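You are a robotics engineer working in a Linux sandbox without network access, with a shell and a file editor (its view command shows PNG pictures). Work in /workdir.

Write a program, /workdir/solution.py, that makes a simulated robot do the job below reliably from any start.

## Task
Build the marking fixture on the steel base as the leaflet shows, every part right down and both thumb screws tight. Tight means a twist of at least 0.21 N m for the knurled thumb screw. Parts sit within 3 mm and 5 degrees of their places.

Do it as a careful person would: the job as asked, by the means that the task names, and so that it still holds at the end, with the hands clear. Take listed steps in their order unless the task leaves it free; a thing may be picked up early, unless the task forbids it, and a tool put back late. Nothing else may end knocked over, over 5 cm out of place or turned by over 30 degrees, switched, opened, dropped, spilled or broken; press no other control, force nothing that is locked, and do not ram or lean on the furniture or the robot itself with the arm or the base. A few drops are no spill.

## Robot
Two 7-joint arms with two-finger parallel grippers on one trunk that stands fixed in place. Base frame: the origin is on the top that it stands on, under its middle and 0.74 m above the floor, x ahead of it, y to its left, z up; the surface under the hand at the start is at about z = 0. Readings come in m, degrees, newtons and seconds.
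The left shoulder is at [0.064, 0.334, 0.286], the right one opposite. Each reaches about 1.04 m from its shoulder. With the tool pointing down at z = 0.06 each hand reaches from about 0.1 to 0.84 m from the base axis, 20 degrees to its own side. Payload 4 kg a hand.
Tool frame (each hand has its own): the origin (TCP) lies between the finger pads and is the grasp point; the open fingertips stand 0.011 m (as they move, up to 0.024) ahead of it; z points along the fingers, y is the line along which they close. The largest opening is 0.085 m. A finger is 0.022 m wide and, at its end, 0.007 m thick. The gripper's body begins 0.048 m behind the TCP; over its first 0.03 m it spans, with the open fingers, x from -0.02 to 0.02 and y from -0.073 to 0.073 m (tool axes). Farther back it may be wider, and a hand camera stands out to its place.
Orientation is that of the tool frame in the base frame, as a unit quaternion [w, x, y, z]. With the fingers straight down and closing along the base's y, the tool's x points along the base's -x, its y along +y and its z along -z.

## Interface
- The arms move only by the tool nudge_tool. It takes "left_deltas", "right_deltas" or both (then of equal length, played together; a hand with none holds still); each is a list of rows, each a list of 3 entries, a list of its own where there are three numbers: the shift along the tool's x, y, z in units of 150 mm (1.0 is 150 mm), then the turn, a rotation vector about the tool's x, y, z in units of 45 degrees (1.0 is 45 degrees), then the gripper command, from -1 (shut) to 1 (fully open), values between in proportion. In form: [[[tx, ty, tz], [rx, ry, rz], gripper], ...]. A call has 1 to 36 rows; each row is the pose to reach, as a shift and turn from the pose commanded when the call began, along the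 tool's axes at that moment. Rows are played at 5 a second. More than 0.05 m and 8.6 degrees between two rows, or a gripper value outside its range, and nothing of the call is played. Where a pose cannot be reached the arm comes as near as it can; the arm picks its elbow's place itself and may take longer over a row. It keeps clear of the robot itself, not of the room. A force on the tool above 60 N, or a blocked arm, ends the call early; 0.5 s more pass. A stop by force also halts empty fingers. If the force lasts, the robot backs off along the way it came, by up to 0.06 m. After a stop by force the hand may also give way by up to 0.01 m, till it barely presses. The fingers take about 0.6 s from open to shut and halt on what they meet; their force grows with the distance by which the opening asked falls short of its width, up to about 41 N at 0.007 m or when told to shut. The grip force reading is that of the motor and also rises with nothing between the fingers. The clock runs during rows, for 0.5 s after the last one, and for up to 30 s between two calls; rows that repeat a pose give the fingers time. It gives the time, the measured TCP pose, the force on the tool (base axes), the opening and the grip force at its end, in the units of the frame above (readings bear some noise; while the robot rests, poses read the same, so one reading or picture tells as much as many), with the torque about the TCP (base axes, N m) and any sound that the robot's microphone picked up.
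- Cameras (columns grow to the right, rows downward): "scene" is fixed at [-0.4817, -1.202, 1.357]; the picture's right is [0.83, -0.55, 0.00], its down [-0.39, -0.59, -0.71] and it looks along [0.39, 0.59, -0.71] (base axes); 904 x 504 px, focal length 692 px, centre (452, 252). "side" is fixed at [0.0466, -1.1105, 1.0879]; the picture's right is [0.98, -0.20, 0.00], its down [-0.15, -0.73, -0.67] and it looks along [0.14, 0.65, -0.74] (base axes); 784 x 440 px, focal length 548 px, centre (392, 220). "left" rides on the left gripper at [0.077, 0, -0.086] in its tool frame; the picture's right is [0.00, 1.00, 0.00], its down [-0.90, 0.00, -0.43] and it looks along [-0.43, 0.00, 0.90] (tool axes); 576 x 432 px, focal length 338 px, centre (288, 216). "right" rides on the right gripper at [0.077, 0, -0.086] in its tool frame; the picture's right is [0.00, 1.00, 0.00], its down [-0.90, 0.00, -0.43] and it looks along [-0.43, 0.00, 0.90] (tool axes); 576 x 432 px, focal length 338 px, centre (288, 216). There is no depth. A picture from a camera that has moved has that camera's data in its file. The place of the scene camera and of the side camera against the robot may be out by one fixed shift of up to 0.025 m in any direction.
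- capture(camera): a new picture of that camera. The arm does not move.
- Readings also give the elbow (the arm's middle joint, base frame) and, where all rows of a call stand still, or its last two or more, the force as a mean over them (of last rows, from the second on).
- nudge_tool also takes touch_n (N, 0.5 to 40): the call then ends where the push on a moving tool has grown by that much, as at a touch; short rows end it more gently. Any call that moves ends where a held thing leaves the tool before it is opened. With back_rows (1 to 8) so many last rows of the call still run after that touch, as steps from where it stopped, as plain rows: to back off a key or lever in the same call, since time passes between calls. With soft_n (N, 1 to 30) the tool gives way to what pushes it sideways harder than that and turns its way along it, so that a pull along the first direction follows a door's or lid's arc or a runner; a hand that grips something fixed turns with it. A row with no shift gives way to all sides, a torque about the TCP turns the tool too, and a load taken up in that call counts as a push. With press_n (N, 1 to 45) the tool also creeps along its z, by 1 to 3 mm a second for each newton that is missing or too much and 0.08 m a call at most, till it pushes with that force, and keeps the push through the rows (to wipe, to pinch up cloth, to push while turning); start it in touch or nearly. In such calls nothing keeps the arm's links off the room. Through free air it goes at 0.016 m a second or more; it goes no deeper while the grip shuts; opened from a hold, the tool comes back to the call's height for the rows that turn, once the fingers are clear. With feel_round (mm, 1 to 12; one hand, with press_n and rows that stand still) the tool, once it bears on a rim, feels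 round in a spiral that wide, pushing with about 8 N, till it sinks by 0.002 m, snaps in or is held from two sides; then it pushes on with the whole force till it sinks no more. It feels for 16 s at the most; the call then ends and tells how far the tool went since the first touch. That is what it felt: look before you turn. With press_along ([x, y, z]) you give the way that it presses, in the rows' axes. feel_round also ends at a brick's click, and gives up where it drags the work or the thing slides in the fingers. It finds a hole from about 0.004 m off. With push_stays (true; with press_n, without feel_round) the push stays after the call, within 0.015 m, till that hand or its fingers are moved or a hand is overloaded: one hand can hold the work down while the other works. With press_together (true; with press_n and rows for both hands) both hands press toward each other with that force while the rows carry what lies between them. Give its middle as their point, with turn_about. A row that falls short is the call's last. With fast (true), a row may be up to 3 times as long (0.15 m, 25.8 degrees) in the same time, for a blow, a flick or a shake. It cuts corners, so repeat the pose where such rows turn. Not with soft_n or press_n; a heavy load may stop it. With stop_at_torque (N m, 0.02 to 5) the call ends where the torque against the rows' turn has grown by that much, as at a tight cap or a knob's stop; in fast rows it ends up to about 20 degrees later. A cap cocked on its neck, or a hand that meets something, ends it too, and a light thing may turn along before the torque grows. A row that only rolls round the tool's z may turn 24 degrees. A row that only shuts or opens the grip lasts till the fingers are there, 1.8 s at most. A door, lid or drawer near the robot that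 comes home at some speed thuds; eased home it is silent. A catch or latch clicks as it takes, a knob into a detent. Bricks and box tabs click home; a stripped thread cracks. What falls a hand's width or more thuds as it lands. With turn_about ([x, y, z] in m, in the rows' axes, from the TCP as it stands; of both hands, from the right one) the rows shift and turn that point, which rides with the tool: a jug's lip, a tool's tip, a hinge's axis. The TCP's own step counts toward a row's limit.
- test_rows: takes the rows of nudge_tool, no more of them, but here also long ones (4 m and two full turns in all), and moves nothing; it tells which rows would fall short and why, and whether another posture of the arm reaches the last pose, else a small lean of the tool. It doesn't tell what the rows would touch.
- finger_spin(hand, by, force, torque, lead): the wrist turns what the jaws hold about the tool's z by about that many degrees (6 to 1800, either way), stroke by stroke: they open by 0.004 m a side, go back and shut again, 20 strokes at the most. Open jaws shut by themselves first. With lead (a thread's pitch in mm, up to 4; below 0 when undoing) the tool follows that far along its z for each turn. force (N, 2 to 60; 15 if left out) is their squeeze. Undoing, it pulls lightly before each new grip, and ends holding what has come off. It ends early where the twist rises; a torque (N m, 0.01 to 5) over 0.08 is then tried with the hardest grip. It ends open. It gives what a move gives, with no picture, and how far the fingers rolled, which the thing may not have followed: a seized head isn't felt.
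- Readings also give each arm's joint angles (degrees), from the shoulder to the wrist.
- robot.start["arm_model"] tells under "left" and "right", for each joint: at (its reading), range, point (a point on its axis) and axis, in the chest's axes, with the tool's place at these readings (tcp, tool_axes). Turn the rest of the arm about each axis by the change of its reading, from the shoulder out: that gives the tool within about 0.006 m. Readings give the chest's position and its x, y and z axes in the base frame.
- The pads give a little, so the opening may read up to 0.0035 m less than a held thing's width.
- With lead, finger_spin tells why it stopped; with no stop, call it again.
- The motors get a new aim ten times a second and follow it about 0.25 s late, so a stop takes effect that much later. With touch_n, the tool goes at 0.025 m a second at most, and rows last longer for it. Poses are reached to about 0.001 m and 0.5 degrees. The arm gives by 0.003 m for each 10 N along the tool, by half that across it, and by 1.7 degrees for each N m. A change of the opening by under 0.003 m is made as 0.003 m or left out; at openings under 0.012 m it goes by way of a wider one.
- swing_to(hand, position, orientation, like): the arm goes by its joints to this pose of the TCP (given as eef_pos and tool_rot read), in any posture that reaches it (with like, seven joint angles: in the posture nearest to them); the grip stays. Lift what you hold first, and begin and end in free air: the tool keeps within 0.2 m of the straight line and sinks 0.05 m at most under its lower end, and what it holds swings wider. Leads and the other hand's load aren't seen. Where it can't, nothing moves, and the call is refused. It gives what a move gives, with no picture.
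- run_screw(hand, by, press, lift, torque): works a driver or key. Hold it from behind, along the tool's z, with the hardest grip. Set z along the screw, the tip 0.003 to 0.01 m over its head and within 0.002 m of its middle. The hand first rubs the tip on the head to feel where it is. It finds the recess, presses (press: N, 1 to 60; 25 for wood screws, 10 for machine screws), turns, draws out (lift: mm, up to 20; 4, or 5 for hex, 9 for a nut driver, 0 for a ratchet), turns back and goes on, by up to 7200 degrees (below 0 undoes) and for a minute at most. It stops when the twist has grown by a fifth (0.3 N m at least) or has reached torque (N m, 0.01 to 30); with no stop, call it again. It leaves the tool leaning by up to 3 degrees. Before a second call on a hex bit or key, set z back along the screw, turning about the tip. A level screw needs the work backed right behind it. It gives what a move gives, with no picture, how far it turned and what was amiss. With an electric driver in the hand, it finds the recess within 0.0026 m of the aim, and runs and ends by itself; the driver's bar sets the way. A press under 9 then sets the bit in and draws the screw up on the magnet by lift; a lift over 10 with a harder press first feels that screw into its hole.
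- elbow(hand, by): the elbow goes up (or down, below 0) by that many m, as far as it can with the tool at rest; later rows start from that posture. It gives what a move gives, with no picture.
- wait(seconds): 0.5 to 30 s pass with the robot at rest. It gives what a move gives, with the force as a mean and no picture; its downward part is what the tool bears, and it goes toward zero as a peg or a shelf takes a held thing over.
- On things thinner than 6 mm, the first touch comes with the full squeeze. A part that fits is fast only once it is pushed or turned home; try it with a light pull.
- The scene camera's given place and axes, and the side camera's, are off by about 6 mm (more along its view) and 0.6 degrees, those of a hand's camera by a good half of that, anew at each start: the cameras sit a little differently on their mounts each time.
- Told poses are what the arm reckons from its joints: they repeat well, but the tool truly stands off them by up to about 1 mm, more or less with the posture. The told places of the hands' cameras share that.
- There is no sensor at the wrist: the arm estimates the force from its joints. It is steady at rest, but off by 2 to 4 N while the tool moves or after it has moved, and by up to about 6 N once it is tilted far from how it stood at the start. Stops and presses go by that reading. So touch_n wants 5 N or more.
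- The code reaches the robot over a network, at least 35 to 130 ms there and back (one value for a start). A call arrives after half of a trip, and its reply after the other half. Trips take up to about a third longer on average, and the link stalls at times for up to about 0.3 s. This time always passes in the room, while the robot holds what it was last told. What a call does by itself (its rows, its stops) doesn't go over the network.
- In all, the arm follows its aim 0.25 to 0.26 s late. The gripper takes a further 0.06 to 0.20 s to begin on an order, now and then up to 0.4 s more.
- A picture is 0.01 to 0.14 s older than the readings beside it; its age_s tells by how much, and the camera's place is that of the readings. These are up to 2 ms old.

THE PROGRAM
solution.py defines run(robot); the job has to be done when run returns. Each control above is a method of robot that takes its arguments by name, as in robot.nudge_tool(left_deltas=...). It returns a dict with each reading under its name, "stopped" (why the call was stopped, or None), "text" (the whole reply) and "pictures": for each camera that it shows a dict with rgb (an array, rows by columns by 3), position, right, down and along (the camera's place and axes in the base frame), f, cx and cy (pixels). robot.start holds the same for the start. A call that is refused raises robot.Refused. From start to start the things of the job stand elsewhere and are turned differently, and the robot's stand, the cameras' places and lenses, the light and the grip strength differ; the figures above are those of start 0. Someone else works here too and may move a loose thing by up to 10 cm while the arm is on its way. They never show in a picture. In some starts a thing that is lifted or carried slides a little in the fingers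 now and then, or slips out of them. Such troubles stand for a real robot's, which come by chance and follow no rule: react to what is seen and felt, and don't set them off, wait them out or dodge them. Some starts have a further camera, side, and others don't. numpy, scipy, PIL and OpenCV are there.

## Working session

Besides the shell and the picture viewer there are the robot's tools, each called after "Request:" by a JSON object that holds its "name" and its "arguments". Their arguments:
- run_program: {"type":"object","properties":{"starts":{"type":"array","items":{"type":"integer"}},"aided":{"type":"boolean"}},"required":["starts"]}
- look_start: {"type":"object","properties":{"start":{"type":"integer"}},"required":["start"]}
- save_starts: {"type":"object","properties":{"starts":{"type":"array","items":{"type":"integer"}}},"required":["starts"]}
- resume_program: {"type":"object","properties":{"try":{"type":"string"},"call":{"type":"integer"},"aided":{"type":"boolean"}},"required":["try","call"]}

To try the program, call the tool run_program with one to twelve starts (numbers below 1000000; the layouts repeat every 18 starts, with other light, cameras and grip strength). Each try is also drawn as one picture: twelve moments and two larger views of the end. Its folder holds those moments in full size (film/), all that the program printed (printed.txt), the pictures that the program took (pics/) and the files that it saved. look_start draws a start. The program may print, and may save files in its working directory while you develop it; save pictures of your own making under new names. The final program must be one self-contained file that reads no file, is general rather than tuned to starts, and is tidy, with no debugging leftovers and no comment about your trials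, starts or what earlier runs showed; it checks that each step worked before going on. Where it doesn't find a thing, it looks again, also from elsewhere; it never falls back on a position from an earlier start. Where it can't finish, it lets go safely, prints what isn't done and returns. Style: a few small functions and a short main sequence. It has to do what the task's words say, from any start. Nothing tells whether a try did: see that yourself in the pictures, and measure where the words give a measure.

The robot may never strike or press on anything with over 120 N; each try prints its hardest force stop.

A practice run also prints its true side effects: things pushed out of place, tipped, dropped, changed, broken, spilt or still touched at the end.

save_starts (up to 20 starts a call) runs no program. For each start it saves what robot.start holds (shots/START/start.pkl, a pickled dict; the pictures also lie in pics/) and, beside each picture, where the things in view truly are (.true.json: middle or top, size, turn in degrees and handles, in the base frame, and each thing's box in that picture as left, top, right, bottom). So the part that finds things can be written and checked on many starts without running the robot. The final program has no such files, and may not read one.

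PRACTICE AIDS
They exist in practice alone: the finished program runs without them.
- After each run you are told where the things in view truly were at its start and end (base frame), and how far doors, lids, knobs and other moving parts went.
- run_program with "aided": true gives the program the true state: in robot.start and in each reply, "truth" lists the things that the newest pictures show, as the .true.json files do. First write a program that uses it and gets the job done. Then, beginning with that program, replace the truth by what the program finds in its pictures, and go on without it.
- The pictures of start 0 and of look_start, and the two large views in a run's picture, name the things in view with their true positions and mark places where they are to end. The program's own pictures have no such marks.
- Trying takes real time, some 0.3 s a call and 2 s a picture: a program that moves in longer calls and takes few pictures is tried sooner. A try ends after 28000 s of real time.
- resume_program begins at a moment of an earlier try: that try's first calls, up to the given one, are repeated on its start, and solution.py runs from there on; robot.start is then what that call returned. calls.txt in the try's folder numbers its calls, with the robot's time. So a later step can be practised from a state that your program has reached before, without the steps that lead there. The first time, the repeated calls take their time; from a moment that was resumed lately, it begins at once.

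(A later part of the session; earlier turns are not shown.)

```bash
cd /workdir && cat src/a_*.py src/b_*.py src/c_*.py
```

```text
"""Builds the marking fixture on the steel base, in the order of the leaflet.

The hand cameras find every thing by matching its known shape. Each part is taken with a grip that
leaves the hand room both where it lies and where it goes, felt into its place, and checked there.
Lengths are in metres (shapes in millimetres), angles in degrees, poses are 4 x 4 matrices.
"""
import functools
import itertools
from dataclasses import dataclass, field

import cv2
import numpy as np
from scipy.sparse.csgraph import dijkstra
from scipy.spatial.transform import Rotation

MM = 0.001
UP = np.array([0.0, 0.0, 1.0])
CHANCE = np.random.default_rng(0)
BOX_LINES = np.array([[np.roll((0, a, b), k), np.roll((1, 0, 0), k)] for k in range(3) for a in (1, -1) for b in (1, -1)])
RIM_LINES = np.array([[(np.cos(a), np.sin(a), z), (-0.13 * np.sin(a), 0.13 * np.cos(a), 0)]
                      for a in np.arange(24) * np.pi / 12 for z in (1, -1)])


class Trouble(Exception):
    """A step did not work."""


class Lost(Trouble):
    """A thing is nowhere to be seen."""


# ---------------------------------------------------------------- poses and solids

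def pose(place=(0, 0, 0), rotvec=(0, 0, 0)):
    frame = np.eye(4)
    frame[:3, :3] = Rotation.from_rotvec(rotvec, degrees=True).as_matrix()
    frame[:3, 3] = place
    return frame


def shift(x=0.0, y=0.0, z=0.0):
    return pose((x, y, z))


def turn(x=0.0, y=0.0, z=0.0):
    return pose(rotvec=(x, y, z))


def rotvec(frame):
    return Rotation.from_matrix(frame[..., :3, :3]).as_rotvec(degrees=True)


def apply(frame, points):
    return points @ np.swapaxes(frame[..., :3, :3], -1, -2) + frame[..., None, :3, 3]


def inverse(frame):
    return np.linalg.inv(frame)


def length(vectors):
    return np.linalg.norm(vectors, axis=-1)


def unit(vectors):
    return vectors / (length(vectors)[..., None] + 1e-12)


def tilt(frame):
    return np.degrees(np.arccos(np.clip(frame[2, 2], -1, 1)))


def turned_about(point, rotation):
    """The motion that turns a thing about this point."""
    return pose(point, rotation) @ pose(-np.asarray(point))


@dataclass
class Solid:
    """A union of boxes and cylinders: their frames, their half sizes and which of them are round."""
    frames: np.ndarray = field(default_factory=lambda: np.zeros((0, 4, 4)))
    halves: np.ndarray = field(default_factory=lambda: np.zeros((0, 3)))
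    round: np.ndarray = field(default_factory=lambda: np.zeros(0, bool))

    def __add__(self, other):
        return Solid(*(np.concatenate(pair) for pair in zip(vars(self).values(), vars(other).values())))

    def at(self, frame):
        return Solid(frame @ self.frames, self.halves, self.round)

    def middle(self):
        return np.average(self.frames[:, :3, 3], 0, self.halves.prod(1))

    def distance(self, points):
        """How far each point lies outside the solid (below 0: inside)."""
        nearest = np.full(points.shape[:-1], np.inf)
        for frame, half, is_round in zip(self.frames, self.halves, self.round):
            x, y, z = np.moveaxis(abs((points - frame[:3, 3]) @ frame[:3, :3]), -1, 0)
            over = np.array([np.hypot(x, y) - half[0], z - half[2]] if is_round else
                            [x - half[0], y - half[1], z - half[2]])
            outside = np.sqrt((np.maximum(over, 0) ** 2).sum(0))
            nearest = np.minimum(nearest, outside + np.minimum(over.max(0), 0))
        return nearest

    def hides(self, eye, points, grow=-0.3 * MM):
        """Whether the solid stands between the eye and each point."""
        back, half = inverse(self.frames), self.halves[..., None] + grow
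        start = apply(back, eye[None]).swapaxes(1, 2)
        way = back[:, :3, :3] @ (points - eye).T + 1e-12
        near, far = -start / way - half / abs(way), -start / way + half / abs(way)
        start, way, radius = start[self.round, :2], way[self.round, :2], half[self.round, 0]
        a, b = (way ** 2).sum(1), (way * start).sum(1)
        square = b * b - a * ((start ** 2).sum(1) - radius ** 2)
        root = np.sign(square) * np.sqrt(abs(square))
        near[self.round, :2], far[self.round, :2] = ((-b - root) / a)[:, None], ((-b + root) / a)[:, None]
        return (np.maximum(near.max(1), 0) < np.minimum(far.min(1), 1)).any(0)

    def lines(self, eye):
        """The solid's edges and outlines as seen from the eye: their middles, and the ways from there to their ends."""
        lines = []
        for frame, half, is_round in zip(self.frames, self.halves, self.round):
            unit_lines = BOX_LINES
            if is_round:
                x, y, _ = (eye - frame[:3, 3]) @ frame[:3, :3]
                sides = np.arctan2(y, x) + np.arccos(min(1, half[0] / np.hypot(x, y))) * np.array([1, -1])
                unit_lines = np.vstack([RIM_LINES, [[(np.cos(a), np.sin(a), 0), UP] for a in sides]])
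            unit_lines = unit_lines[(unit_lines[:, 0, half == 0] >= 0).all(1)]
            lines.append(unit_lines * half @ frame[:3, :3].T + [frame[:3, 3], (0, 0, 0)])
        return np.concatenate(lines).swapaxes(0, 1)

    def edges(self, eye=np.ones(3)):
        """Points along these lines, and the way that the line runs at each."""
        middles, ways = self.lines(eye)
        counts = np.minimum(np.ceil(length(ways) / (1.5 * MM)), 14).astype(int)
        which = np.repeat(np.arange(len(counts)), counts)
        shares = 1 - (2 * (np.cumsum(counts)[which] - np.arange(len(which))) - 1) / counts[which]
        return middles[which] + 0.9 * shares[:, None] * ways[which], unit(ways[which])

    def lowest(self):
        """The height of the solid's lowest point."""
        x, y, z = (abs(self.frames[:, 2, :3]) * self.halves).T
        return (self.frames[:, 2, 3] - z - np.where(self.round, np.hypot(x, y), x + y)).min()


def box(x, y, z, is_round=False):
    """A box between these (low, high) limits, in millimetres."""
    low, high = np.array([x, y, z], float).T * MM
    return Solid(pose((low + high) / 2)[None], (high - low)[None] / 2, np.array([is_round]))


def rod(radius, low, high, x=0, y=0):
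    """An upright cylinder, in millimetres."""
    return box((x - radius, x + radius), (y - radius, y + radius), (low, high), True)


def union(solids):
    return sum(solids, Solid())


# ---------------------------------------------------------------- the robot

OPEN = 0.085
DOWN = turn(y=180)
PARKED = np.array([0.0, -30, 0, 55, 0, 95, 0])
CAMERA = pose((0.077, 0, -0.0865), (-20.0, -20.0, 88.37))
MAST = (rod(57, 0, 50) + rod(40, 50, 85) + box((-120, 78), (-31, 31), (82, 108))
        + rod(20, 0, 800).at(pose((0, 0, 0.09), (0, -16, 0))))
ARM_FEET = union(rod(47, 0, 300, 60, y) + box((-5, 60), (y - 30, y + 30), (0, 130)) for y in (330, -330))


def fingertip(opening):
    """How far the fingertips stand ahead of the TCP at this opening."""
    return np.sqrt(0.0572 ** 2 - (opening / 2 - 0.005) ** 2) - 0.033


def hand_balls(opening):
    """The hand as balls in the tool frame: rows of x, y, z and radius."""
    side, tip = opening / 2 / MM, fingertip(opening) / MM
    finger = [(x, side + y, tip - z, 0) for x in (-11, -5.5, 0, 5.5, 11)
              for y, z in ((0, 0), (3.5, 0), (7, 0), (0, 7), (13, 7), (0, 14), (13, 14), (0, 22), (14, 22))]
    knuckle, joint = np.array([0, 58, -62 - 0.3 * side, 12]), np.array([0, side + 21, tip - 47, 12])
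    links = [*np.linspace(joint, knuckle, 4), (0, side + 8, tip - 32, 7), (0, side + 7, tip - 47, 11),
             (0, side / 2 + 10, tip - 65, 12), (0, 12, -62, 13), (0, 32, -80, 13)]
    finger += [np.add(ball, (x, 0, 0, 0)) for ball in links for x in (-7, 7)]
    half = finger + [(62, 28, -160, 22), (-42, 6, -100, 17), (-42, 6, -115, 17)]
    body = [(82, 0, -102, 22), (55, 0, -118, 12), (62, 0, -160, 22)] + [(0, 0, -z, 41) for z in range(125, 260, 25)]
    return np.vstack([half, np.multiply(half, (1, -1, 1, 1)), body]) * MM


def clearance(balls, frames, solid):
    """The least gap between the solid and these balls, for each frame that they are put in."""
    return (solid.distance(apply(frames, balls[:, :3])) - balls[:, 3]).min(-1)


class Arm:
    """One arm: its kinematics, its readings and its commands."""

    def __init__(self, robot, side):
        model, chest = robot.start["arm_model"][side], np.array(robot.start["chest position"])
        self.robot, self.side, self.sign, self.opening = robot, side, 1 if side == "left" else -1, OPEN
        self.known_angles, self.limits = np.array(model["at"]), np.array(model["range"])
        self.pivots, self.axes = np.array(model["point"]) + chest, unit(np.array(model["axis"]))
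        self.known_tool = pose(model["tcp"] + chest, rotvec(np.array(model["tool_axes"]).T))
        self.mount_error, self.bench_tint = np.zeros(6), np.array([-0.265, -0.16, 4.9])
        self.read(robot.start)

    def read(self, reply):
        w, *xyz = reply[self.side + "_tool_rot"]
        self.tool = pose(reply[self.side + "_eef_pos"], Rotation.from_quat([*xyz, w]).as_rotvec(degrees=True))
        self.angles = np.array(reply[self.side + "_joint angles"])
        self.force = np.array(reply[self.side + "_contact_force"])
        self.width = reply[self.side + "_width"]
        return reply

    def chain(self, angles):
        """For rows of joint angles: the tool's poses, and each joint's place and axis."""
        frames, pivots, axes = np.tile(np.eye(4), (len(angles), 1, 1)), [], []
        for pivot, axis, change in zip(self.pivots, self.axes, (angles - self.known_angles).T):
            pivots.append(frames[:, :3, :3] @ pivot + frames[:, :3, 3])
            axes.append(frames[:, :3, :3] @ axis)
            step = np.tile(np.eye(4), (len(angles), 1, 1))
            step[:, :3, :3] = Rotation.from_rotvec(change[:, None] * axis, degrees=True).as_matrix()
            step[:, :3, 3] = pivot - step[:, :3, :3] @ pivot
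            frames = frames @ step
        return frames @ self.known_tool, np.stack(pivots, 1), np.stack(axes, 1)

    def solve(self, goals, angles, rounds=25):
        """Joint angles near the given ones that reach the goals, and whether they do within the limits."""
        for _ in range(rounds):
            tools, pivots, axes = self.chain(angles)
            miss = np.hstack([goals[:, :3, 3] - tools[:, :3, 3], 0.3 * np.radians(rotvec(goals @ inverse(tools)))])
            slope = np.concatenate([np.cross(axes, tools[:, None, :3, 3] - pivots), 0.3 * axes], 2)
            normal = slope.swapaxes(1, 2) @ slope + 1e-4 * np.eye(6)
            step = np.degrees(slope @ np.linalg.solve(normal, miss[..., None]))[..., 0]
            angles = angles + step / np.maximum(1, abs(step).max(1, keepdims=True) / 25)
        return angles, length(miss) < MM

    def slack(self, angles):
        return np.minimum(angles - self.limits[:, 0], self.limits[:, 1] - angles).min(-1)

    def postures(self, goals):
        """Several postures for each goal: which goal each is for, and its joint angles."""
        upright = self.chain(np.zeros((1, 7)))[2][0, :, 2]
        wrists = (goals @ shift(z=-0.31))[:, :3, 3] - self.pivots[0]
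        seeds = [((heading - swivel) * upright[0], 25, swivel * upright[2], 100, 0, 55, 0)
                 for heading in np.degrees(np.arctan2(wrists[:, 1], wrists[:, 0])) for swivel in (-70, -35, 0, 35, 70)]
        which = np.repeat(np.arange(len(goals)), 5)
        angles, reached = self.solve(goals[which], np.reshape(seeds, (-1, 7)))
        angles = (angles + 180) % 360 - 180
        good = reached & (self.slack(angles) > 3)
        return which[good], angles[good]

    def links(self, angles):
        """The upper arm and forearm as balls (middles, radii) for rows of joint angles, and the tool's poses."""
        tools, pivots, _ = self.chain(angles)
        runs = [np.linspace(pivots[:, a], pivots[:, b], n, axis=1) for a, b, n in ((1, 3, 8), (3, 5, 7), (5, 6, 4))]
        return np.concatenate(runs, 1), np.repeat([0.06, 0.05, 0.045], [8, 7, 4]), tools

    def balls(self):
        """The arm and its hand as they stand, as balls."""
        (middles,), radii, _ = self.links(self.angles[None])
        hand = hand_balls(self.width)
        return np.vstack([np.c_[middles, radii], np.c_[apply(self.tool, hand[:, :3]), hand[:, 3]]])

    def solid(self, angles):
        """The arm in this posture, as something to keep clear of."""
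        (middles,), radii, (tool,) = self.links(angles[None])
        hand = box((-60, 102), (-78, 78), (-180, 25)).at(tool)
        return hand + union(rod(r, -r, r).at(pose(middle)) for middle, r in zip(middles, radii / MM))

    def gaps(self, angles, room, balls):
        """For rows of joint angles: the gap of the links and that of the hand, to the room and to the arm itself."""
        middles, radii, tools = self.links(angles)
        hand = apply(tools, balls[:, :3])
        links = (room.distance(middles) - radii).min(1)
        wrist = (ARM_FEET.distance(middles[:, 9:]) - radii[9:]).min(1)
        own = (length(hand[:, ::3, None] - middles[:, None, :8]) - radii[:8] - balls[::3, None, 3]).min((1, 2))
        return np.minimum.reduce([links, wrist, own]), ((room + ARM_FEET).distance(hand) - balls[:, 3]).min(1)

    def play(self, goals, **options):
        """Plays these tool poses as rows."""
        steps = inverse(self.tool) @ np.array(goals)
        grip = float(np.clip(2 * self.opening / OPEN - 1, -1, 1))
        rows = [[(step[:3, 3] / 0.15).tolist(), (rotvec(step) / 45).tolist(), grip] for step in steps]
        return self.read(self.robot.nudge_tool(**{self.side + "_deltas": rows}, **options))

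    def line(self, goal, stride=0.03, **options):
        """Moves the tool straight to the goal."""
        step = inverse(self.tool) @ goal
        count = int(min(36, 1 + max(length(step[:3, 3]) / stride, length(rotvec(step)) / 7)))
        shares = np.arange(1, count + 1) / count
        return self.play([self.tool @ pose(step[:3, 3] * s, rotvec(step) * s) for s in shares], **options)

    def grip(self, opening):
        self.opening = opening
        self.play([self.tool] * 3)

    def trace(self, angles):
        """Takes the tool by rows along the curve that it would follow to this posture, and tells whether it got there."""
        tools = self.chain(np.linspace(self.angles, angles, 400))[0]
        steps = inverse(tools[:-1]) @ tools[1:]
        progress = np.cumsum(np.maximum(length(steps[:, :3, 3]) / 0.03, length(rotvec(steps)) / 6)).astype(int)
        goals = tools[[*np.nonzero(np.diff(progress))[0] + 1, -1]]
        for first in range(0, len(goals), 12):
            self.play(goals[first:first + 12])
            if length((self.tool - goals[first:first + 12][-1])[:3, 3]) > 0.01:
                return False
        return True

    def swing(self, angles, may_split=True):
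        """Goes by the joints to this posture, by halves or by rows if need be, and tells whether it got there."""
        goal = self.chain(angles[None])[0][0]
        *xyz, w = Rotation.from_matrix(goal[:3, :3]).as_quat().tolist()
        try:
            reply = self.read(self.robot.swing_to(hand=self.side, position=goal[:3, 3].tolist(),
                                                  orientation=[w, *xyz], like=angles.tolist()))
        except self.robot.Refused:
            print("   REFUSED", may_split, self.angles.round(), angles.round())  # DEV
            halves = ((self.angles + angles) / 2, angles)
            return all(self.swing(half, False) for half in halves) if may_split else self.trace(angles)
        if abs(self.angles - angles).max() > 30: print("   POSTURE", self.angles.round(), angles.round())  # DEV
        if reply["stopped"]:
            raise Trouble(reply["stopped"])
        return True


def route(arm, goal, room, balls):
    """Postures that take the arm to the goal posture with room to spare, or None."""
    def gaps(angles):
        return np.minimum(*arm.gaps(angles, room, balls))

    @functools.cache
    def is_clear(start, end):
        count = 2 + int(abs(stops[end] - stops[start]).max() / 3)
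        return gaps(np.linspace(stops[start], stops[end], count)).min() > wanted

    ends = np.array([arm.angles, goal])
    wanted = min(0.02, gaps(ends).min() - 3 * MM)
    raised = [arm.solve(shift(z=height) @ arm.chain(ends)[0], ends)[0] for height in (0.07, 0.18)]
    spread = np.linspace(0.2, 1.5, 150)[:, None] * (25, 15, 25, 15, 25, 20, 30) * CHANCE.normal(size=(150, 7))
    stops = np.vstack([*raised, CHANCE.permutation(np.linspace(*raised[1], 150)) + spread])
    stops = np.vstack([ends, stops[(arm.slack(stops) > 4) & (gaps(stops) > wanted)]])
    costs = length(stops[:, None] - stops) + 20
    for _ in range(250):
        path, onward = [0], dijkstra(costs, indices=1, return_predecessors=True)[1]
        while onward[path[-1]] >= 0:
            path.append(onward[path[-1]])
        blocked = next((leg for leg in zip(path, path[1:]) if not is_clear(*leg)), None)
        if blocked is None:
            return stops[path[1:]] if path[1:] else None
        costs[blocked] = costs[blocked[::-1]] = np.inf
    return None


def travel(arm, postures, room, balls, least):
    """Takes the arm to the handiest one of these postures that it finds a way to, and tells whether it did."""
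    if not len(postures):
        return False
    gaps = np.minimum(*arm.gaps(postures, room, balls))
    costs = length(postures - arm.angles) + 2 * abs(postures[:, 2]) + 4000 * np.maximum(0.05 - gaps, 0)
    for index in [i for i in np.argsort(costs) if gaps[i] > least][:4]:
        path = route(arm, postures[index], room, balls)
        if path is not None and all(arm.swing(posture) for posture in path):
            return True
    if len(postures) == 1: print("   NOWAY", gaps, arm.angles.round(), postures.round())  # DEV
    return False


def aims(eye, target):
    """Tool poses that put the hand's camera at the eye, looking at the target."""
    along = unit(np.subtract(target, eye))
    lean = unit(np.cross(-UP, along)) * np.degrees(np.arccos(-along[2]))
    return np.array([pose(eye, lean) @ DOWN @ turn(z=roll) @ inverse(CAMERA) for roll in range(0, 360, 15)])


# ---------------------------------------------------------------- the things

# Colours as limits of log red/green, log blue/green and log brightness, each against the bench top.
STEEL = ((0.05, 0.0, -0.9), (0.37, 0.3, 3))
GREY = ((0.07, -0.03, -5), (0.42, 0.35, 3))
BRASS = ((0.0, -3, -1.5), (0.6, -0.36, 3))
WOOD = ((0.38, -0.35, -0.8), (0.62, -0.05, 1))
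ORANGE = ((0.62, -3, -2), (3, -0.4, 2))
BLUE = ((-3, 0.3, -2), (-0.2, 3, 2))
SPINS = tuple(turn(z=angle) for angle in range(0, 360, 15))
HALF_TURNS = SPINS[::12]


@dataclass(eq=False)
class Kind:
    """A kind of thing. Its shape has its foot at the origin and z up, as it sits in the fixture."""
    name: str
    count: int
    colour: tuple
    solid: Solid
    coloured: Solid = None                            # the piece of it that has the colour
    mirrors: bool = False                             # only its upper side shows the colour
    marks: Solid = field(default_factory=Solid)       # holes and other lines on its faces
    levels: tuple = ()                                # heights (mm) at which a large thing's foot is looked for
    twins: tuple = SPINS[:1]                          # turns that its outline hardly tells apart
    turns: tuple = SPINS                              # turns that make no difference
    holds: tuple = ()                                 # width, lower and upper end (mm), and heading of the faces to grip
    resting: tuple = ()                               # tilts in which it can be set down on the bench
    rest: Solid = field(default_factory=Solid)        # what it stands on at first

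    def __post_init__(self):
        self.coloured = self.coloured or self.solid
        self.is_round, self.size = self.solid.round.all(), self.solid.halves.max()


@dataclass(eq=False)
class Thing:
    kind: Kind
    frame: np.ndarray
    rating: float = 1.0
    mounted: bool = False

    def solid(self):
        return self.kind.solid.at(self.frame)

    def middle(self):
        return self.solid().middle()


def rims(radius, height, places):
    return union(rod(radius, height, height, x, y) for x, y in places)


def slab(width, length_, low, high, x=0, y=0):
    return box((x - width / 2, x + width / 2), (y - length_ / 2, y + length_ / 2), (low, high))


SCREW_HOLES, DOWEL_HOLES, POST_HOLES = ([(x, y), (x, -y)] for x, y in ((-28, 135), (-42, 108), (45, 120)))
SPIGOT_HOLES, PIN_HOLES = [(-28, y) for y in (70, 0, -70)], [(-8, y) for y in (41, -29, -99)]
BASE_MARKS = rims(4.1, 18, SCREW_HOLES) + rims(6.2, 18, DOWEL_HOLES) + union(slab(14.4, 14.4, 18, 18, *at) for at in POST_HOLES)
PLATE_MARKS = rims(4.2, 10, SCREW_HOLES) + rims(6.2, 10, DOWEL_HOLES) + rims(8, 10, SPIGOT_HOLES) + rims(5, 10, PIN_HOLES)
CARD = slab(2, 420, 0, 297).at(pose((-0.096, 0, 0.002), (0, 27, 0)))
BOLTS = union(rod(6, 18, 21, x, y) for x in (60, -60) for y in (160, -160))
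PLATE_REST = slab(66, 12, -12, 0, y=100) + slab(66, 12, -12, 0, y=-100) + slab(12, 200, -12, -8)
SHIELD_REST = slab(56, 170, -6, 0) + slab(56, 17, 0, 13, y=76) + slab(56, 17, 0, 13, y=-76)

BASE = Kind("steel base", 1, STEEL, slab(140, 340, 0, 18), marks=BASE_MARKS, levels=(0,))
LEAFLET = Kind("leaflet", 1, STEEL, CARD + slab(193, 420, 0, 2), slab(16, 420, 0, 15, x=-88), levels=(0,), twins=HALF_TURNS)
SCREW_BLOCK = Kind("screw block", 1, WOOD, slab(110, 210, 0, 16), levels=(0,))
SPIGOT_BLOCK = Kind("spigot block", 1, WOOD, slab(115, 230, 0, 16), levels=(0,))
PLATE = Kind("nest plate", 1, BLUE, slab(58, 300, 0, 10), marks=PLATE_MARKS.at(shift(x=28 * MM)), levels=(12, 0, 24),
             twins=HALF_TURNS, turns=SPINS[:1], holds=((58, 0, 10, 90), (58, 0, 10, 270)), rest=PLATE_REST)
SHIELD = Kind("beam shield", 1, ORANGE, slab(4, 232, 0, 85), levels=(6,), turns=HALF_TURNS, holds=((4, 55, 85, 90),),
              rest=SHIELD_REST)
POST = Kind("grooved post", 2, GREY, slab(14, 14, 0, 15) + slab(24, 20, 15, 85), mirrors=True,
            marks=slab(8.8, 10.8, 85, 85, x=7.6) + slab(0, 4.6, 27, 78, x=12),
            twins=SPINS[::6] + tuple(turn(x=180) @ spin for spin in SPINS[::6]), turns=SPINS[:1],
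            holds=((20, 55, 85, 0), (20, 55, 85, 180), (24, 55, 85, 90), (24, 55, 85, 270)))
SPIGOT = Kind("spigot", 3, STEEL, rod(7.8, 0, 10) + rod(24, 10, 20.5) + rod(22.5, 20.5, 22), mirrors=True,
              marks=rims(4, 22, [(0, 0)]), holds=((48, 10, 21, 0),), resting=(0, 65))
SCREW = Kind("thumb screw", 2, GREY, rod(3, 0, 16) + rod(7.5, 16, 28.5) + rod(14, 28.5, 40.5), holds=((28, 29, 40, 0),), resting=(90,))
PIN = Kind("brass pin", 3, BRASS, rod(4.8, 0, 10) + rod(6.5, 10, 37) + rod(5.5, 37, 38), holds=((13, 10, 37, 0),), resting=(0, 90),
           twins=(turn(), turn(x=180)))
DOWEL = Kind("dowel", 2, STEEL, rod(4.5, 0, 30) + rod(6, 1.5, 28.5), mirrors=True, holds=((12, 2, 29, 0),), resting=(0, 90),
             turns=SPINS + tuple(pose((0, 0, 0.03), (180, 0, 0)) @ spin for spin in SPINS))
LARGE, SMALL = (LEAFLET, SHIELD, PLATE, SPIGOT_BLOCK, SCREW_BLOCK), (POST, SPIGOT, SCREW, PIN, DOWEL)
REGIONS = {LEAFLET: ((0.3, 0), (0.12, 0.15)), SCREW_BLOCK: ((0.08, -0.3), (0.42, 0.3))}


@dataclass
class Step:
    """A part's place on the base: where (mm), its foot's height there, how deep it goes in, and its heading."""
    kind: Kind
    place: tuple
    foot: float
    depth: float
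    heading: float = 0

    def seat(self, base):
        return base @ pose(np.array([*self.place, self.foot]) * MM, (0, 0, self.heading))


STEPS = ([Step(DOWEL, at, 3, 15) for at in DOWEL_HOLES] + [Step(PLATE, (-28, 0), 18, 15)]
         + [Step(SCREW, at, 18, 10) for at in SCREW_HOLES] + [Step(SPIGOT, at, 18, 10) for at in SPIGOT_HOLES]
         + [Step(PIN, at, 18, 10) for at in PIN_HOLES]
         + [Step(POST, POST_HOLES[0], 3, 15, -90), Step(POST, POST_HOLES[1], 3, 15, 90), Step(SHIELD, (45, 0), 30, 58)])
```

```bash
cd /workdir && cat src/d_*.py src/e_*.py
```

```text
# ---------------------------------------------------------------- seeing

FLOORS = (0.016, 0.018, 0.028)


def disc(width):
    return cv2.getStructuringElement(cv2.MORPH_ELLIPSE, (2 * int(width / 2) + 1,) * 2)


class View:
    """A picture from a hand's camera: its colours, and which of its pixels the robot itself leaves free."""

    def __init__(self, picture, arm, robot_balls):
        self.arm, self.focal = arm, picture["f"]
        self.middle = np.array([picture["cx"], picture["cy"]]) - 0.5
        self.told = pose(picture["position"], rotvec(np.array([picture[k] for k in ("right", "down", "along")]).T))
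        self.rgb = cv2.GaussianBlur(picture["rgb"].astype(np.float32), (0, 0), 0.7)
        red, green, blue = np.moveaxis(np.log(self.rgb + 4), -1, 0)
        tint = np.dstack([red - green, blue - green, green])
        bench = tint[(tint[..., 0] < -0.12) & (tint[..., 1] < -0.05) & (green > 4)]
        if len(bench) > 5000:
            arm.bench_tint = np.median(bench[bench[:, 0] < np.percentile(bench[:, 0], 20) + 0.07], axis=0)
        self.masks = {colour: cv2.inRange(tint - arm.bench_tint, *colour) for colour in (STEEL, GREY, BRASS, WOOD, ORANGE, BLUE)}
        free = np.full(green.shape, 255, np.uint8)
        free[-12:] = 0
        for pixel, depth, radius in zip(*self.project(robot_balls[:, :3]), robot_balls[:, 3]):
            if depth > 0.03:
                cv2.circle(free, pixel.astype(int).tolist(), int(self.focal * (1.1 * radius + 2 * MM) / depth), 0, -1)
        self.free = self.telling = cv2.morphologyEx(free, cv2.MORPH_OPEN, np.ones((25, 25)))

    @property
    def camera(self):
        return self.told @ pose(self.arm.mount_error[:3], np.degrees(self.arm.mount_error[3:]))

    @property
    def eye(self):
        return self.told[:3, 3] + self.told[:3, :3] @ self.arm.mount_error[:3]

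    def project(self, points):
        """The pixels and the depths of these points."""
        camera = self.camera
        local = (points - camera[:3, 3]) @ camera[:3, :3]
        return self.middle + self.focal * local[..., :2] / np.maximum(local[..., 2:], 1e-3), local[..., 2]

    def sample(self, points, *images):
        """Each image's values where these points lie in it; 0 beyond its borders."""
        pixels = self.project(points.reshape(-1, 3))[0].astype(np.float32)
        rows = np.resize(pixels, (len(pixels) // 256 + 1, 256, 2))
        values = [cv2.remap(image, rows, None, cv2.INTER_LINEAR).reshape(-1, *image.shape[2:]) for image in images]
        return [each[:len(pixels)].reshape(points.shape[:-1] + each.shape[1:]) for each in values]

    def sees(self, points, scene):
        seen = self.sample(points, self.free)[0] == 255
        seen[seen] = ~scene.hides(self.eye, points[seen])
        return seen

    def votes(self, colour, points):
        """For each point: whether its pixel has this colour, and whether it tells anything."""
        has, tells = self.sample(points, self.masks[colour], self.telling)
        return np.stack([np.minimum(has, tells), tells], -1) / np.float32(255)

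    def covered(self, solid, grow):
        """The pixels that show this solid, grown by so much."""
        rows, columns = self.free.shape
        pixels = np.dstack(np.meshgrid(np.arange(1.5, columns, 4), np.arange(1.5, rows, 4)))
        rays = np.dstack([(pixels - self.middle) / self.focal, np.ones(pixels.shape[:2])])
        hidden = np.array([solid.hides(self.eye, points, grow) for points in np.split(apply(self.camera, 3 * rays.reshape(-1, 3)), 4)])
        return cv2.resize(hidden.reshape(pixels.shape[:2]).astype(np.uint8) * 255, (columns, rows), interpolation=cv2.INTER_NEAREST)

    def discount(self, ground, known, fixture):
        """Leaves out all but the ground, and what is known on it; on the fixture, grey counts only within a new outline."""
        known, pixel = self.covered(known, 4 * MM), length(self.eye - fixture.middle()) / self.focal
        self.telling = self.free & self.covered(ground, 0) & ~known
        shades = np.log(self.rgb[..., 1] + 20)
        sharp = cv2.inRange(cv2.morphologyEx(shades, cv2.MORPH_GRADIENT, disc(3)), 0.09, 9) & self.free & ~known
        middles, ways = fixture.lines(self.eye)
        pixels, depths = self.project(middles[:, None, None] + np.linspace((-1, -0.9), (0.9, 1), 20)[..., None] * ways[:, None, None])
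        cv2.polylines(sharp, pixels[depths.min(-1) > 0.05].astype(np.int32), False, 0, int(4 * MM / pixel) + 4)
        outlined = cv2.morphologyEx(cv2.morphologyEx(sharp, cv2.MORPH_OPEN, np.ones((2, 2))), cv2.MORPH_CLOSE, disc(0.04 / pixel))
        counts = outlined | ~self.covered(fixture, 4 * MM)
        self.masks.update({colour: self.masks[colour] & counts for colour in (STEEL, GREY)})


def coloured_share(colour, points, middles, views, scene):
    """For rows of points, each about one of the middles: how much the views agree that they have this colour."""
    sums = np.zeros(points.shape[:-1] + (2,), np.float32)
    for view in views:
        seen = view.sees(middles, scene)
        sums[seen] += view.votes(colour, points[seen])
    return (sums[..., 0] / (sums[..., 1] + 0.2)) ** 1.5


def probes(kind, frame):
    """Points where the kind shows its colour in this pose, and as many in a band around them."""
    solid, chance = kind.coloured.at(frame), np.random.default_rng(0)
    sizes = solid.halves.prod(1) ** (1 if kind.mirrors else 0.5)
    which = chance.choice(len(sizes), 1500, p=sizes / sizes.sum())
    inner = apply(solid.frames[which], (solid.halves[which] * chance.uniform(-1, 1, (1500, 3)))[:, None])[:, 0]
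    inner = inner[solid.distance(inner) < 0]
    if kind.mirrors:
        inner = inner[~solid.hides(10 * UP, inner + 3 * MM * UP, 0)]
    band = 4 * MM + solid.halves.max() / 12
    around = np.resize(inner, (500, 3)) + band * unit(chance.normal(size=(500, 3)) * (1, 1, 0))
    outer = around[~solid.hides(10 * UP, around - 0.1 * UP, band / 3)]
    return np.array([np.resize(inner, (48, 3)), np.resize(outer, (48, 3))])


def sweep(kind, stances, places, views, scene):
    """For each stance at each place: how well the kind's colour fills its shape and ends there."""
    scores = []
    for stance in stances:
        points = probes(kind, stance)
        shares = coloured_share(kind.colour, points + places[:, None, None], points[0].mean(0) + places, views, scene).mean(-1)
        scores.append(shares[:, 0] - shares[:, 1])
    return np.array(scores)


def match(thing, view, scene, reach):
    """The thing's edge points in view: their places, the way across each, how far off an edge shows, how strongly, and the pixel's size."""
    points, ways = (thing.kind.solid + thing.kind.marks).at(thing.frame).edges(view.eye)
    across = np.cross(unit(points - view.eye), ways)
    seen = view.sees(points, scene + thing.solid()) & (length(across) > 0.15)
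    points, across = points[seen], unit(across[seen])
    pixel = length(thing.frame[:3, 3] - view.eye) / view.focal
    steps = np.arange(-int(4 * max(reach / pixel, 1.5)) - 3, int(4 * max(reach / pixel, 1.5)) + 4) * pixel / 4
    colours, free = view.sample(points[:, None] + steps[:, None] * across[:, None], view.rgb, view.free)
    slopes = length(colours[:, 6:] - colours[:, :-6]) / (15 + 0.1 * colours.mean((1, 2)))[:, None]
    peaks = np.where((slopes[:, 1:-1] >= slopes[:, 2:]) & (slopes[:, 1:-1] >= slopes[:, :-2]), slopes[:, 1:-1], 0)
    best = (np.sqrt(peaks) * (1 - 0.6 * (steps[4:-4] / steps[-4]) ** 2)).argmax(1)
    strength, free = np.minimum(peaks[np.arange(len(best)), best], 1), free.min(1) == 255
    return points[free], across[free], steps[4:-4][best][free], strength[free], pixel


def motion(points, across, frame):
    """How far each point moves across its edge for small shifts along the frame's axes and turns about them."""
    return np.hstack([across @ frame[:3, :3], np.cross(points - frame[:3, 3], across) @ frame[:3, :3]])


def fit(thing, views, scene, slack, axes=np.eye(4), reach=5 * MM, calibrate=None):
    """Moves the thing till its edges lie on those in the views, and tells which share of them does.

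    Slack is how far it may be off along the axes (mm) and about them (degrees).
    With an arm to calibrate, the way that its camera is mounted is fitted too."""
    slack = np.r_[np.multiply(slack[:3], MM), np.radians(slack[3:]), np.repeat([3 * MM, 0.007] if calibrate else [1e-9] * 2, 3)]
    change, start = np.r_[np.zeros(6), calibrate.mount_error if calibrate else np.zeros(6)], thing.frame
    pivot = pose(thing.middle(), rotvec(axes))
    for reach in reach * np.array([1, 0.8, 0.6, 0.4, 0.3, 0.2, 0.2]):
        rows, offs, strengths, pixels = [], [], [], []
        for view in views:
            points, across, off, strength, pixel = match(thing, view, scene, reach)
            rows.append(np.hstack([motion(points, across, pivot), -motion(points, across, view.told)]) / pixel)
            offs.append(off / pixel), strengths.append(strength), pixels.append(np.full(len(off), pixel))
        rows, offs, strengths, pixels = (np.concatenate(each) for each in (rows, offs, strengths, pixels))
        step, spread = np.zeros(12), np.maximum(0.4 * reach / pixels, 0.5)
        for _ in range(6):
            weights = strengths / (1 + ((rows @ step - offs) / spread) ** 2) / spread ** 2 / 4
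            step = np.linalg.solve(rows.T * weights @ rows + np.diag(slack ** -2), rows.T * weights @ offs - change / slack ** 2)
        change += step
        thing.frame = pivot @ pose(change[:3], np.degrees(change[3:6])) @ inverse(pivot) @ start
        if calibrate:
            calibrate.mount_error = change[6:]
    return (strengths * (abs(rows @ step - offs) < np.maximum(1, 0.7 * MM / pixels))).sum() / (len(offs) + 10)


def leanings(kind, tilts, stride, lift=0.0):
    """Poses of a part that rests over the origin, leaning by these angles to all sides."""
    frames = [turn(z=heading) @ turn(y=lean) for lean in tilts for heading in np.linspace(
        0, 360, 1 + int((np.sin(np.radians(lean)) if kind.is_round else 1) * 359 / stride), endpoint=False)]
    return [shift(*-kind.coloured.at(frame).middle()[:2], lift - kind.solid.at(frame).lowest()) @ frame for frame in frames]


def grid(middle, reach, stride, scene=Solid()):
    """Places about the middle, on the bench or on the flat things of the scene."""
    xs, ys = (np.arange(at - span, at + span + stride / 2, stride) for at, span in zip(middle, np.broadcast_to(reach, 2)))
    flat = np.dstack(np.meshgrid(xs, ys, [0.0])).reshape(-1, 3)
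    return flat + UP * np.max([height * (scene.distance(flat + (height - MM) * UP) < 0) for height in FLOORS], 0)[:, None]


def colour_match(thing, views, scene):
    """The share of the thing's outline that has its colour in the views, less that share just beside it."""
    (inner, outer), sums = probes(thing.kind, thing.frame), np.zeros((2, 2))
    for view in views:
        for total, points in zip(sums, (inner, outer[~thing.solid().hides(view.eye, 2 * outer - view.eye, MM)])):
            total += view.votes(thing.kind.colour, points[view.sees(points, scene)]).sum(0)
    return sums[0, 0] / (sums[0, 1] + 10) - sums[1, 0] / (sums[1, 1] + 5)


def upturned(kind, frame):
    """The same pose, with a round part's x axis in the upright plane through its own axis."""
    return frame @ turn(z=np.degrees(np.arctan2(frame[2, 1], frame[2, 0]))) if kind.is_round else frame


def straighten(thing):
    """Takes the thing to stand or lie straight if it nearly does, and tells whether it does."""
    axes = upturned(thing.kind, thing.frame)[:3, :3].T
    top = max([*axes, *-axes], key=lambda axis: axis[2])
    lean = np.cross(top, UP)
    is_straight = length(lean) < max(2.5 * MM / length(thing.kind.solid.edges()[0] - thing.kind.solid.middle()).max(), 0.04)
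    if is_straight:
        thing.frame = turned_about(thing.middle(), np.degrees(lean)) @ thing.frame
    return is_straight


def settle(thing, scene):
    """Lets the thing rest on what is under it, unless it stands in a hole."""
    gap = min(thing.solid().lowest(), scene.distance(thing.solid().edges()[0]).min())
    if gap > -4.5 * MM:
        thing.frame = shift(z=-gap) @ thing.frame
    return gap > -4.5 * MM


def rate(thing, views, scene):
    """Fits the thing, and rates it by its edges, its colour and how likely its pose is."""
    kind, is_straight = thing.kind, True
    if not kind.is_round:
        support = fit(thing, views, scene, (30, 30, 3, 0.1, 0.1, 10), reach=3 * MM + kind.size / 12)
    if kind.holds:
        fit(thing, views, scene, (5, 5, 3, 10, 10, 10))
        is_straight = straighten(thing)
        rests = not kind.levels and settle(thing, scene)
        support = fit(thing, views, scene, (5, 5, 0.05 if rests else 3, *[0.1 if is_straight else 2] * 2, 10), reach=4 * MM)
    points = probes(kind, thing.frame)[0]
    buried = (scene.distance(points[points[:, 2] > np.median(points[:, 2])]) < -MM).mean()
    sunk = max(0, -thing.solid().lowest() / MM - 2) / 20
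    odd = 0.05 * (not is_straight) + 0.05 * (kind.mirrors and tilt(thing.frame) > 45)
    colour = colour_match(thing, views, scene)
    thing.dbg = (round(float(support), 2), round(float(colour), 2), round(float(buried + sunk), 2))  # DEV
    thing.rating = (support + colour) / 2 - buried - sunk - odd
    return thing.rating


def witnesses(thing, views, scene, share):
    """The nearest few views that show at least this share of the thing."""
    points = probes(thing.kind, thing.frame)[0]
    views = [view for view in views if view.sees(points, scene).mean() > share]
    return sorted(views, key=lambda view: length(view.eye - points.mean(0)))[:5]


def confirm(thing, views, scene):
    """How well the views show the thing where it is thought to be."""
    trial, views = Thing(thing.kind, thing.frame), witnesses(thing, views, scene, 0.3)
    return (fit(trial, views, scene, (2, 2, 1, 1, 1, 1), reach=3 * MM) + colour_match(trial, views, scene)) / 2 if views else 0


def twins(kind, frame):
    middle = kind.coloured.middle()
    return [frame @ turned_about(middle, rotvec(twin)) for twin in kind.twins]


def guesses(kind, frame, views, scene):
    """The poses that a match of the kind's colour at about this pose may stand for."""
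    if not kind.is_round:
        slides = kind.size * np.array([0, 0.2, -0.2] if kind.levels else [0])
        return [twin @ shift(y=slide) for twin in twins(kind, frame) for slide in slides]
    stances = leanings(kind, range(0, 181, 30), 30) + leanings(kind, [0], 30, -0.012)
    places, chosen = grid(kind.coloured.at(frame).middle(), 9 * MM, 3 * MM, scene), []
    scores = sweep(kind, stances, places, views, scene)
    for index in np.argsort(-scores.max(1) - [0.15 * (tilt(stance).round() % 90 == 0) for stance in stances]):
        guess = pose(places[scores[index].argmax()]) @ stances[index]
        if len(chosen) < 4 and all(guess[:3, 2] @ other[:3, 2] < 0.8 for other in chosen):
            chosen.append(guess)
    return chosen


def identify(kind, frame, views, scene):
    """The thing that a match of its colour at about this pose most likely stands for."""
    def best(frames):
        return max((Thing(kind, each, 0) for each in frames), key=lambda thing: rate(thing, views, scene))

    views = witnesses(Thing(kind, frame), views, scene, 0.3)
    if not views:
        return Thing(kind, frame, 0)
    thing = best(guesses(kind, frame, views, scene))
    return best(twins(kind, thing.frame)) if len(kind.twins) > 1 and not kind.levels and thing.rating > 0.3 else thing


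def likely_places(kind, stances, places, views, scene):
    """Those of the places where the kind's colour shows at the height that it would have in one of the stances."""
    heights = np.unique([probes(kind, stance)[0][:, 2].mean().round(3) for stance in stances[::len(stances) // 5]])
    points = places[:, None] + heights[:, None] * UP
    points = points[np.any([view.votes(kind.colour, points)[..., 0].any(1) for view in views], 0)]
    shares = [coloured_share(kind.colour, some, some[:, -1], views, scene).max(1) for some in np.array_split(points, 10)]
    return points[np.concatenate(shares) > 0.3, 0] - heights[0] * UP


def find(kind, views, scene, middle, reach):
    """The things of this kind that the views seem to show within reach of the middle, the surest first."""
    stride = 3 * MM + kind.coloured.halves.max() / 30
    if kind.levels:
        stances = [stance for level in kind.levels for stance in leanings(kind, [0], 4, level * MM)[:45]]
    else:
        stances = leanings(kind, (0, 90), 30) + leanings(kind, [0], 30, -0.012)
    places = likely_places(kind, stances, grid(middle, reach, stride, Solid() if kind.levels else scene), views, scene)
    scores, found = sweep(kind, stances, places, views, scene), []
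    while len(found) < kind.count + 2 and (scores > 0.2).any():
        stance, place = np.unravel_index(scores.argmax(), scores.shape)
        found.append(identify(kind, pose(places[place]) @ stances[stance], views, scene))
        scores[:, length((places - places[place])[:, :2]) < 5 * stride] = 0
    found.sort(key=lambda thing: -thing.rating)
    return [thing for index, thing in enumerate(found)
            if thing.rating > 0.3 and all(other.solid().distance(probes(kind, thing.frame)[0]).min() > 0 for other in found[:index])]


# ---------------------------------------------------------------- the bench

LOFT = 0.115
SURE = 0.55
WALLS = box((505, 700), (-1500, 800), (0, 1500)) + box((-900, 700), (600, 800), (0, 1500))
TOP = box((-900, 900), (-1500, 1500), (-200, 0))
GROUND = box((-340, 500), (-595, 595), (-1, 0))
CLUTTER = TOP.at(shift(z=0.095))
SIGHTS = ((0.3, 0.42), (0.05, 0.47), (-0.17, 0.45), (0.05, 0.27), (-0.13, 0.13), (0.15, 0.12))


class Bench:
    """What is known of the things on the bench, and the looking that keeps it up to date."""

    def __init__(self, robot):
        self.robot, self.arms, self.things, self.rests = robot, [Arm(robot, "left"), Arm(robot, "right")], [], {}
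        self.middle, self.bases, self.leads = np.array([0.17, -0.17, 0]), {}, []
        self.unseen = box((380, 900), (-500, 500), (0, 280))

    def other(self, arm):
        return self.arms[arm is self.arms[0]]

    def as_reckoned(self, arm, frame):
        """This pose as that arm reckons it, going by where it saw the base."""
        return self.bases[arm] @ inverse(self.things[0].frame) @ frame

    def loose(self, kind, least=-np.inf):
        return [thing for thing in self.things if thing.kind is kind and not thing.mounted and thing.rating >= least]

    def unmounted(self, kind):
        return kind.count - sum(thing.mounted for thing in self.things if thing.kind is kind)

    def misses(self, kind):
        return len(self.loose(kind, SURE)) < self.unmounted(kind)

    def scene(self, *but):
        """All that may hide a thing."""
        things = [thing.solid() for thing in self.things if thing not in but and (thing.rating >= SURE or not thing.kind.holds)]
        return union([MAST, ARM_FEET, WALLS.at(pose(self.middle)), *self.rests.values(), *things])

    def room(self, *but):
        """All that an arm may run into, but for the other arm."""
        things = [thing.solid() for thing in self.things if thing not in but]
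        return union([MAST, TOP, WALLS.at(pose(self.middle)), self.unseen, *self.rests.values(), *things])

    def go(self, arm, postures, load=None, least=4 * MM):
        """Takes the arm to one of these postures, high over the bench, and tells whether it found a way."""
        other = self.other(arm)
        balls = load.balls() if load else hand_balls(arm.width)
        return travel(arm, postures, self.room() + CLUTTER + other.solid(other.angles), balls, least)

    def park(self, arm):
        if abs(arm.angles - PARKED).max() > 15 and not self.go(arm, PARKED[None]):
            raise Trouble(f"the {arm.side} arm cannot get out of the way")

    def view(self, arm):
        arm.read(self.robot.wait(seconds=0.5))
        picture = self.robot.capture(camera=arm.side)["pictures"][arm.side]
        return View(picture, arm, np.vstack([each.balls() for each in self.arms]))

    def look(self, arm, target, distance, lean, count, rolls=slice(None)):
        """Up to so many views of the target, from different sides."""
        self.park(self.other(arm))
        if arm.opening < OPEN:
            arm.grip(OPEN)
        headings = CHANCE.uniform(0, 360) + 137.5 * np.arange(12)
        ways = [(turn(z=heading) @ turn(y=lean * share))[:3, 2] for share in (1, 0.4) for heading in headings]
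        spots = target + 0.04 * np.array(ways) * (1, 1, 0)
        scene, views, taken = self.scene(*[t for t in self.things if length(t.middle() - target) < 0.02]), [], []
        for way in sorted(ways, key=lambda way: round(3 * scene.hides(target + distance * way, spots).mean())):
            if len(views) < count and all(length(way - other) > np.radians(0.8 * lean) for other in taken):
                if self.go(arm, arm.postures(aims(target + distance * way, target)[rolls])[1], least=0.012):
                    views.append(self.view(arm))
                    taken.append(way)
        return views

    def overview(self):
        views = []
        for arm, (x, y) in itertools.product(self.arms, SIGHTS):
            views += self.look(arm, self.middle + (x, y * arm.sign, 0), 0.44, 15, 1)
        return views

    def close_up(self, thing, count=3):
        """Near views of the thing from several sides."""
        views, middle = [], thing.middle()
        for arm in sorted(self.arms, key=lambda arm: arm.sign * (self.middle[1] - middle[1])):
            if len(views) < 2:
                views += self.look(arm, middle, 0.22 + 0.8 * thing.kind.size, 28, count)
        return views

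    def search(self, kind, views):
        """Doubts the things of this kind that the views do not show where they were, and looks for those that are missing."""
        for thing in self.loose(kind):
            if witnesses(thing, views, self.scene(thing), 0.6):
                thing.rating = confirm(thing, views, self.scene(thing))
        if self.misses(kind):
            offset, reach = REGIONS.get(kind, ((0.08, 0), (0.415, 0.59)))
            found = find(kind, views, self.scene(*[thing for thing in self.loose(kind) if thing.rating < SURE]), self.middle[:2] + offset, reach)
            self.leads += [thing for thing in found if thing.rating < SURE]
            found = [thing for thing in found if thing.rating >= SURE]
            known = [old for old in self.loose(kind) if all(length(old.middle() - new.middle()) > 0.015 for new in found)]
            self.things = [thing for thing in self.things if thing not in self.loose(kind)]
            self.things += sorted(known + found, key=lambda thing: -thing.rating)[:self.unmounted(kind)]

    def update(self, views):
        """Brings all that is known up to date with these views."""
        for kind in LARGE:
            self.search(kind, views)
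            if self.loose(kind):
                self.rests.setdefault(kind, kind.rest.at(self.loose(kind)[0].frame))
        fixture = [thing for thing in self.things if thing.mounted and thing.kind in (BASE, PLATE)]
        known = [thing.solid() for thing in self.things if thing not in fixture and (thing.mounted or thing.kind is LEAFLET)]
        known += [MAST, ARM_FEET, BOLTS.at(fixture[0].frame), *(thing.kind.marks.at(thing.frame) for thing in fixture)]
        for view in views:
            view.discount(GROUND.at(pose(self.middle)), union(known), union(thing.solid() for thing in fixture))
        for kind in SMALL:
            self.search(kind, views)

    def examine(self, thing):
        """Forgets a thing that is thought to be there, looks at its place from near by, and gives what is really there."""
        views = self.close_up(thing)
        self.things = [other for other in self.things if other is not thing]
        self.update(views)
        self.leads = [lead for lead in self.leads if lead.kind is not thing.kind or length(lead.middle() - thing.middle()) > 0.03]
        return [other for other in self.loose(thing.kind, SURE) if length(other.middle() - thing.middle()) < 0.03]

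    def follow_leads(self, kind):
        """Looks at the likeliest places of the missing things of this kind."""
        for _ in range(4):
            leads = [thing for thing in self.loose(kind) if thing.rating < SURE]
            leads += sorted([lead for lead in self.leads if lead.kind is kind], key=lambda lead: -lead.rating)
            if leads and self.misses(kind):
                self.examine(leads[0])

    def locate(self, kind, choice):
        """A loose part of this kind, just seen from near by; one that lies on the base comes first."""
        for rounds in range(5):
            self.follow_leads(kind)
            if self.misses(kind) and (rounds == 0 or not self.loose(kind, SURE)):
                self.update(self.overview())
                self.follow_leads(kind)
            parts = sorted(self.loose(kind, SURE), key=lambda part: (self.things[0].solid().distance(part.middle()) > 0.04, part.middle()[1]))
            for part in self.examine(parts[choice % len(parts)]) if parts else []:
                return part
        raise Lost(f"no {kind.name} is to be seen")

    def find_base(self):
        """Finds the steel base from above, and with it the walls."""
        views = []
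        for arm in self.arms:
            arm.line(shift(z=max(0, 0.34 - arm.tool[2, 3])) @ arm.tool)
        for arm in 2 * self.arms:
            views += [view for y in (-0.1, 0.05) for view in self.look(arm, np.array([0.27, y, 0]), 0.46, 12, 1)]
            found = find(BASE, views, self.scene(), (0.28, 0), (0.2, 0.3))
            if found and found[0].rating > 0.4:
                return found[0]
        raise Trouble("the steel base is not to be seen")

    def calibrate(self, arm, base):
        """Finds how the arm's camera is mounted, and where the base is by that arm's reckoning."""
        views = [view for first in range(0, 24, 6) for view in self.look(arm, self.middle, 0.3, 20, 1, slice(first, first + 3))]
        seen = Thing(BASE, base.frame)
        for reach in (12 * MM, 4 * MM):
            support = fit(seen, views, self.scene(base), (20, 20, 1, 0.1, 0.1, 5), reach=reach, calibrate=arm)
        self.bases[arm] = base.frame = seen.frame
        return len(views) > 2 and support > 0.6

    def survey(self):
        """Finds the base, sets up the cameras on it, and finds all else."""
        base = self.find_base()
        self.middle = base.middle() * (1, 1, 0)
        self.unseen = box((200, 500), (-380, 380), (0, 280)).at(pose(self.middle))
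        base.rating, base.mounted, self.things = 1, True, [base]
        views = self.overview()
        self.search(LEAFLET, views)
        if self.loose(LEAFLET):
            self.unseen = Solid()
        for arm in self.arms:
            if not any(self.calibrate(arm, base) for _ in range(3)):
                raise Trouble(f"the {arm.side} camera gives no clear view of the base")
        self.things = [base]
        self.update(views)
```

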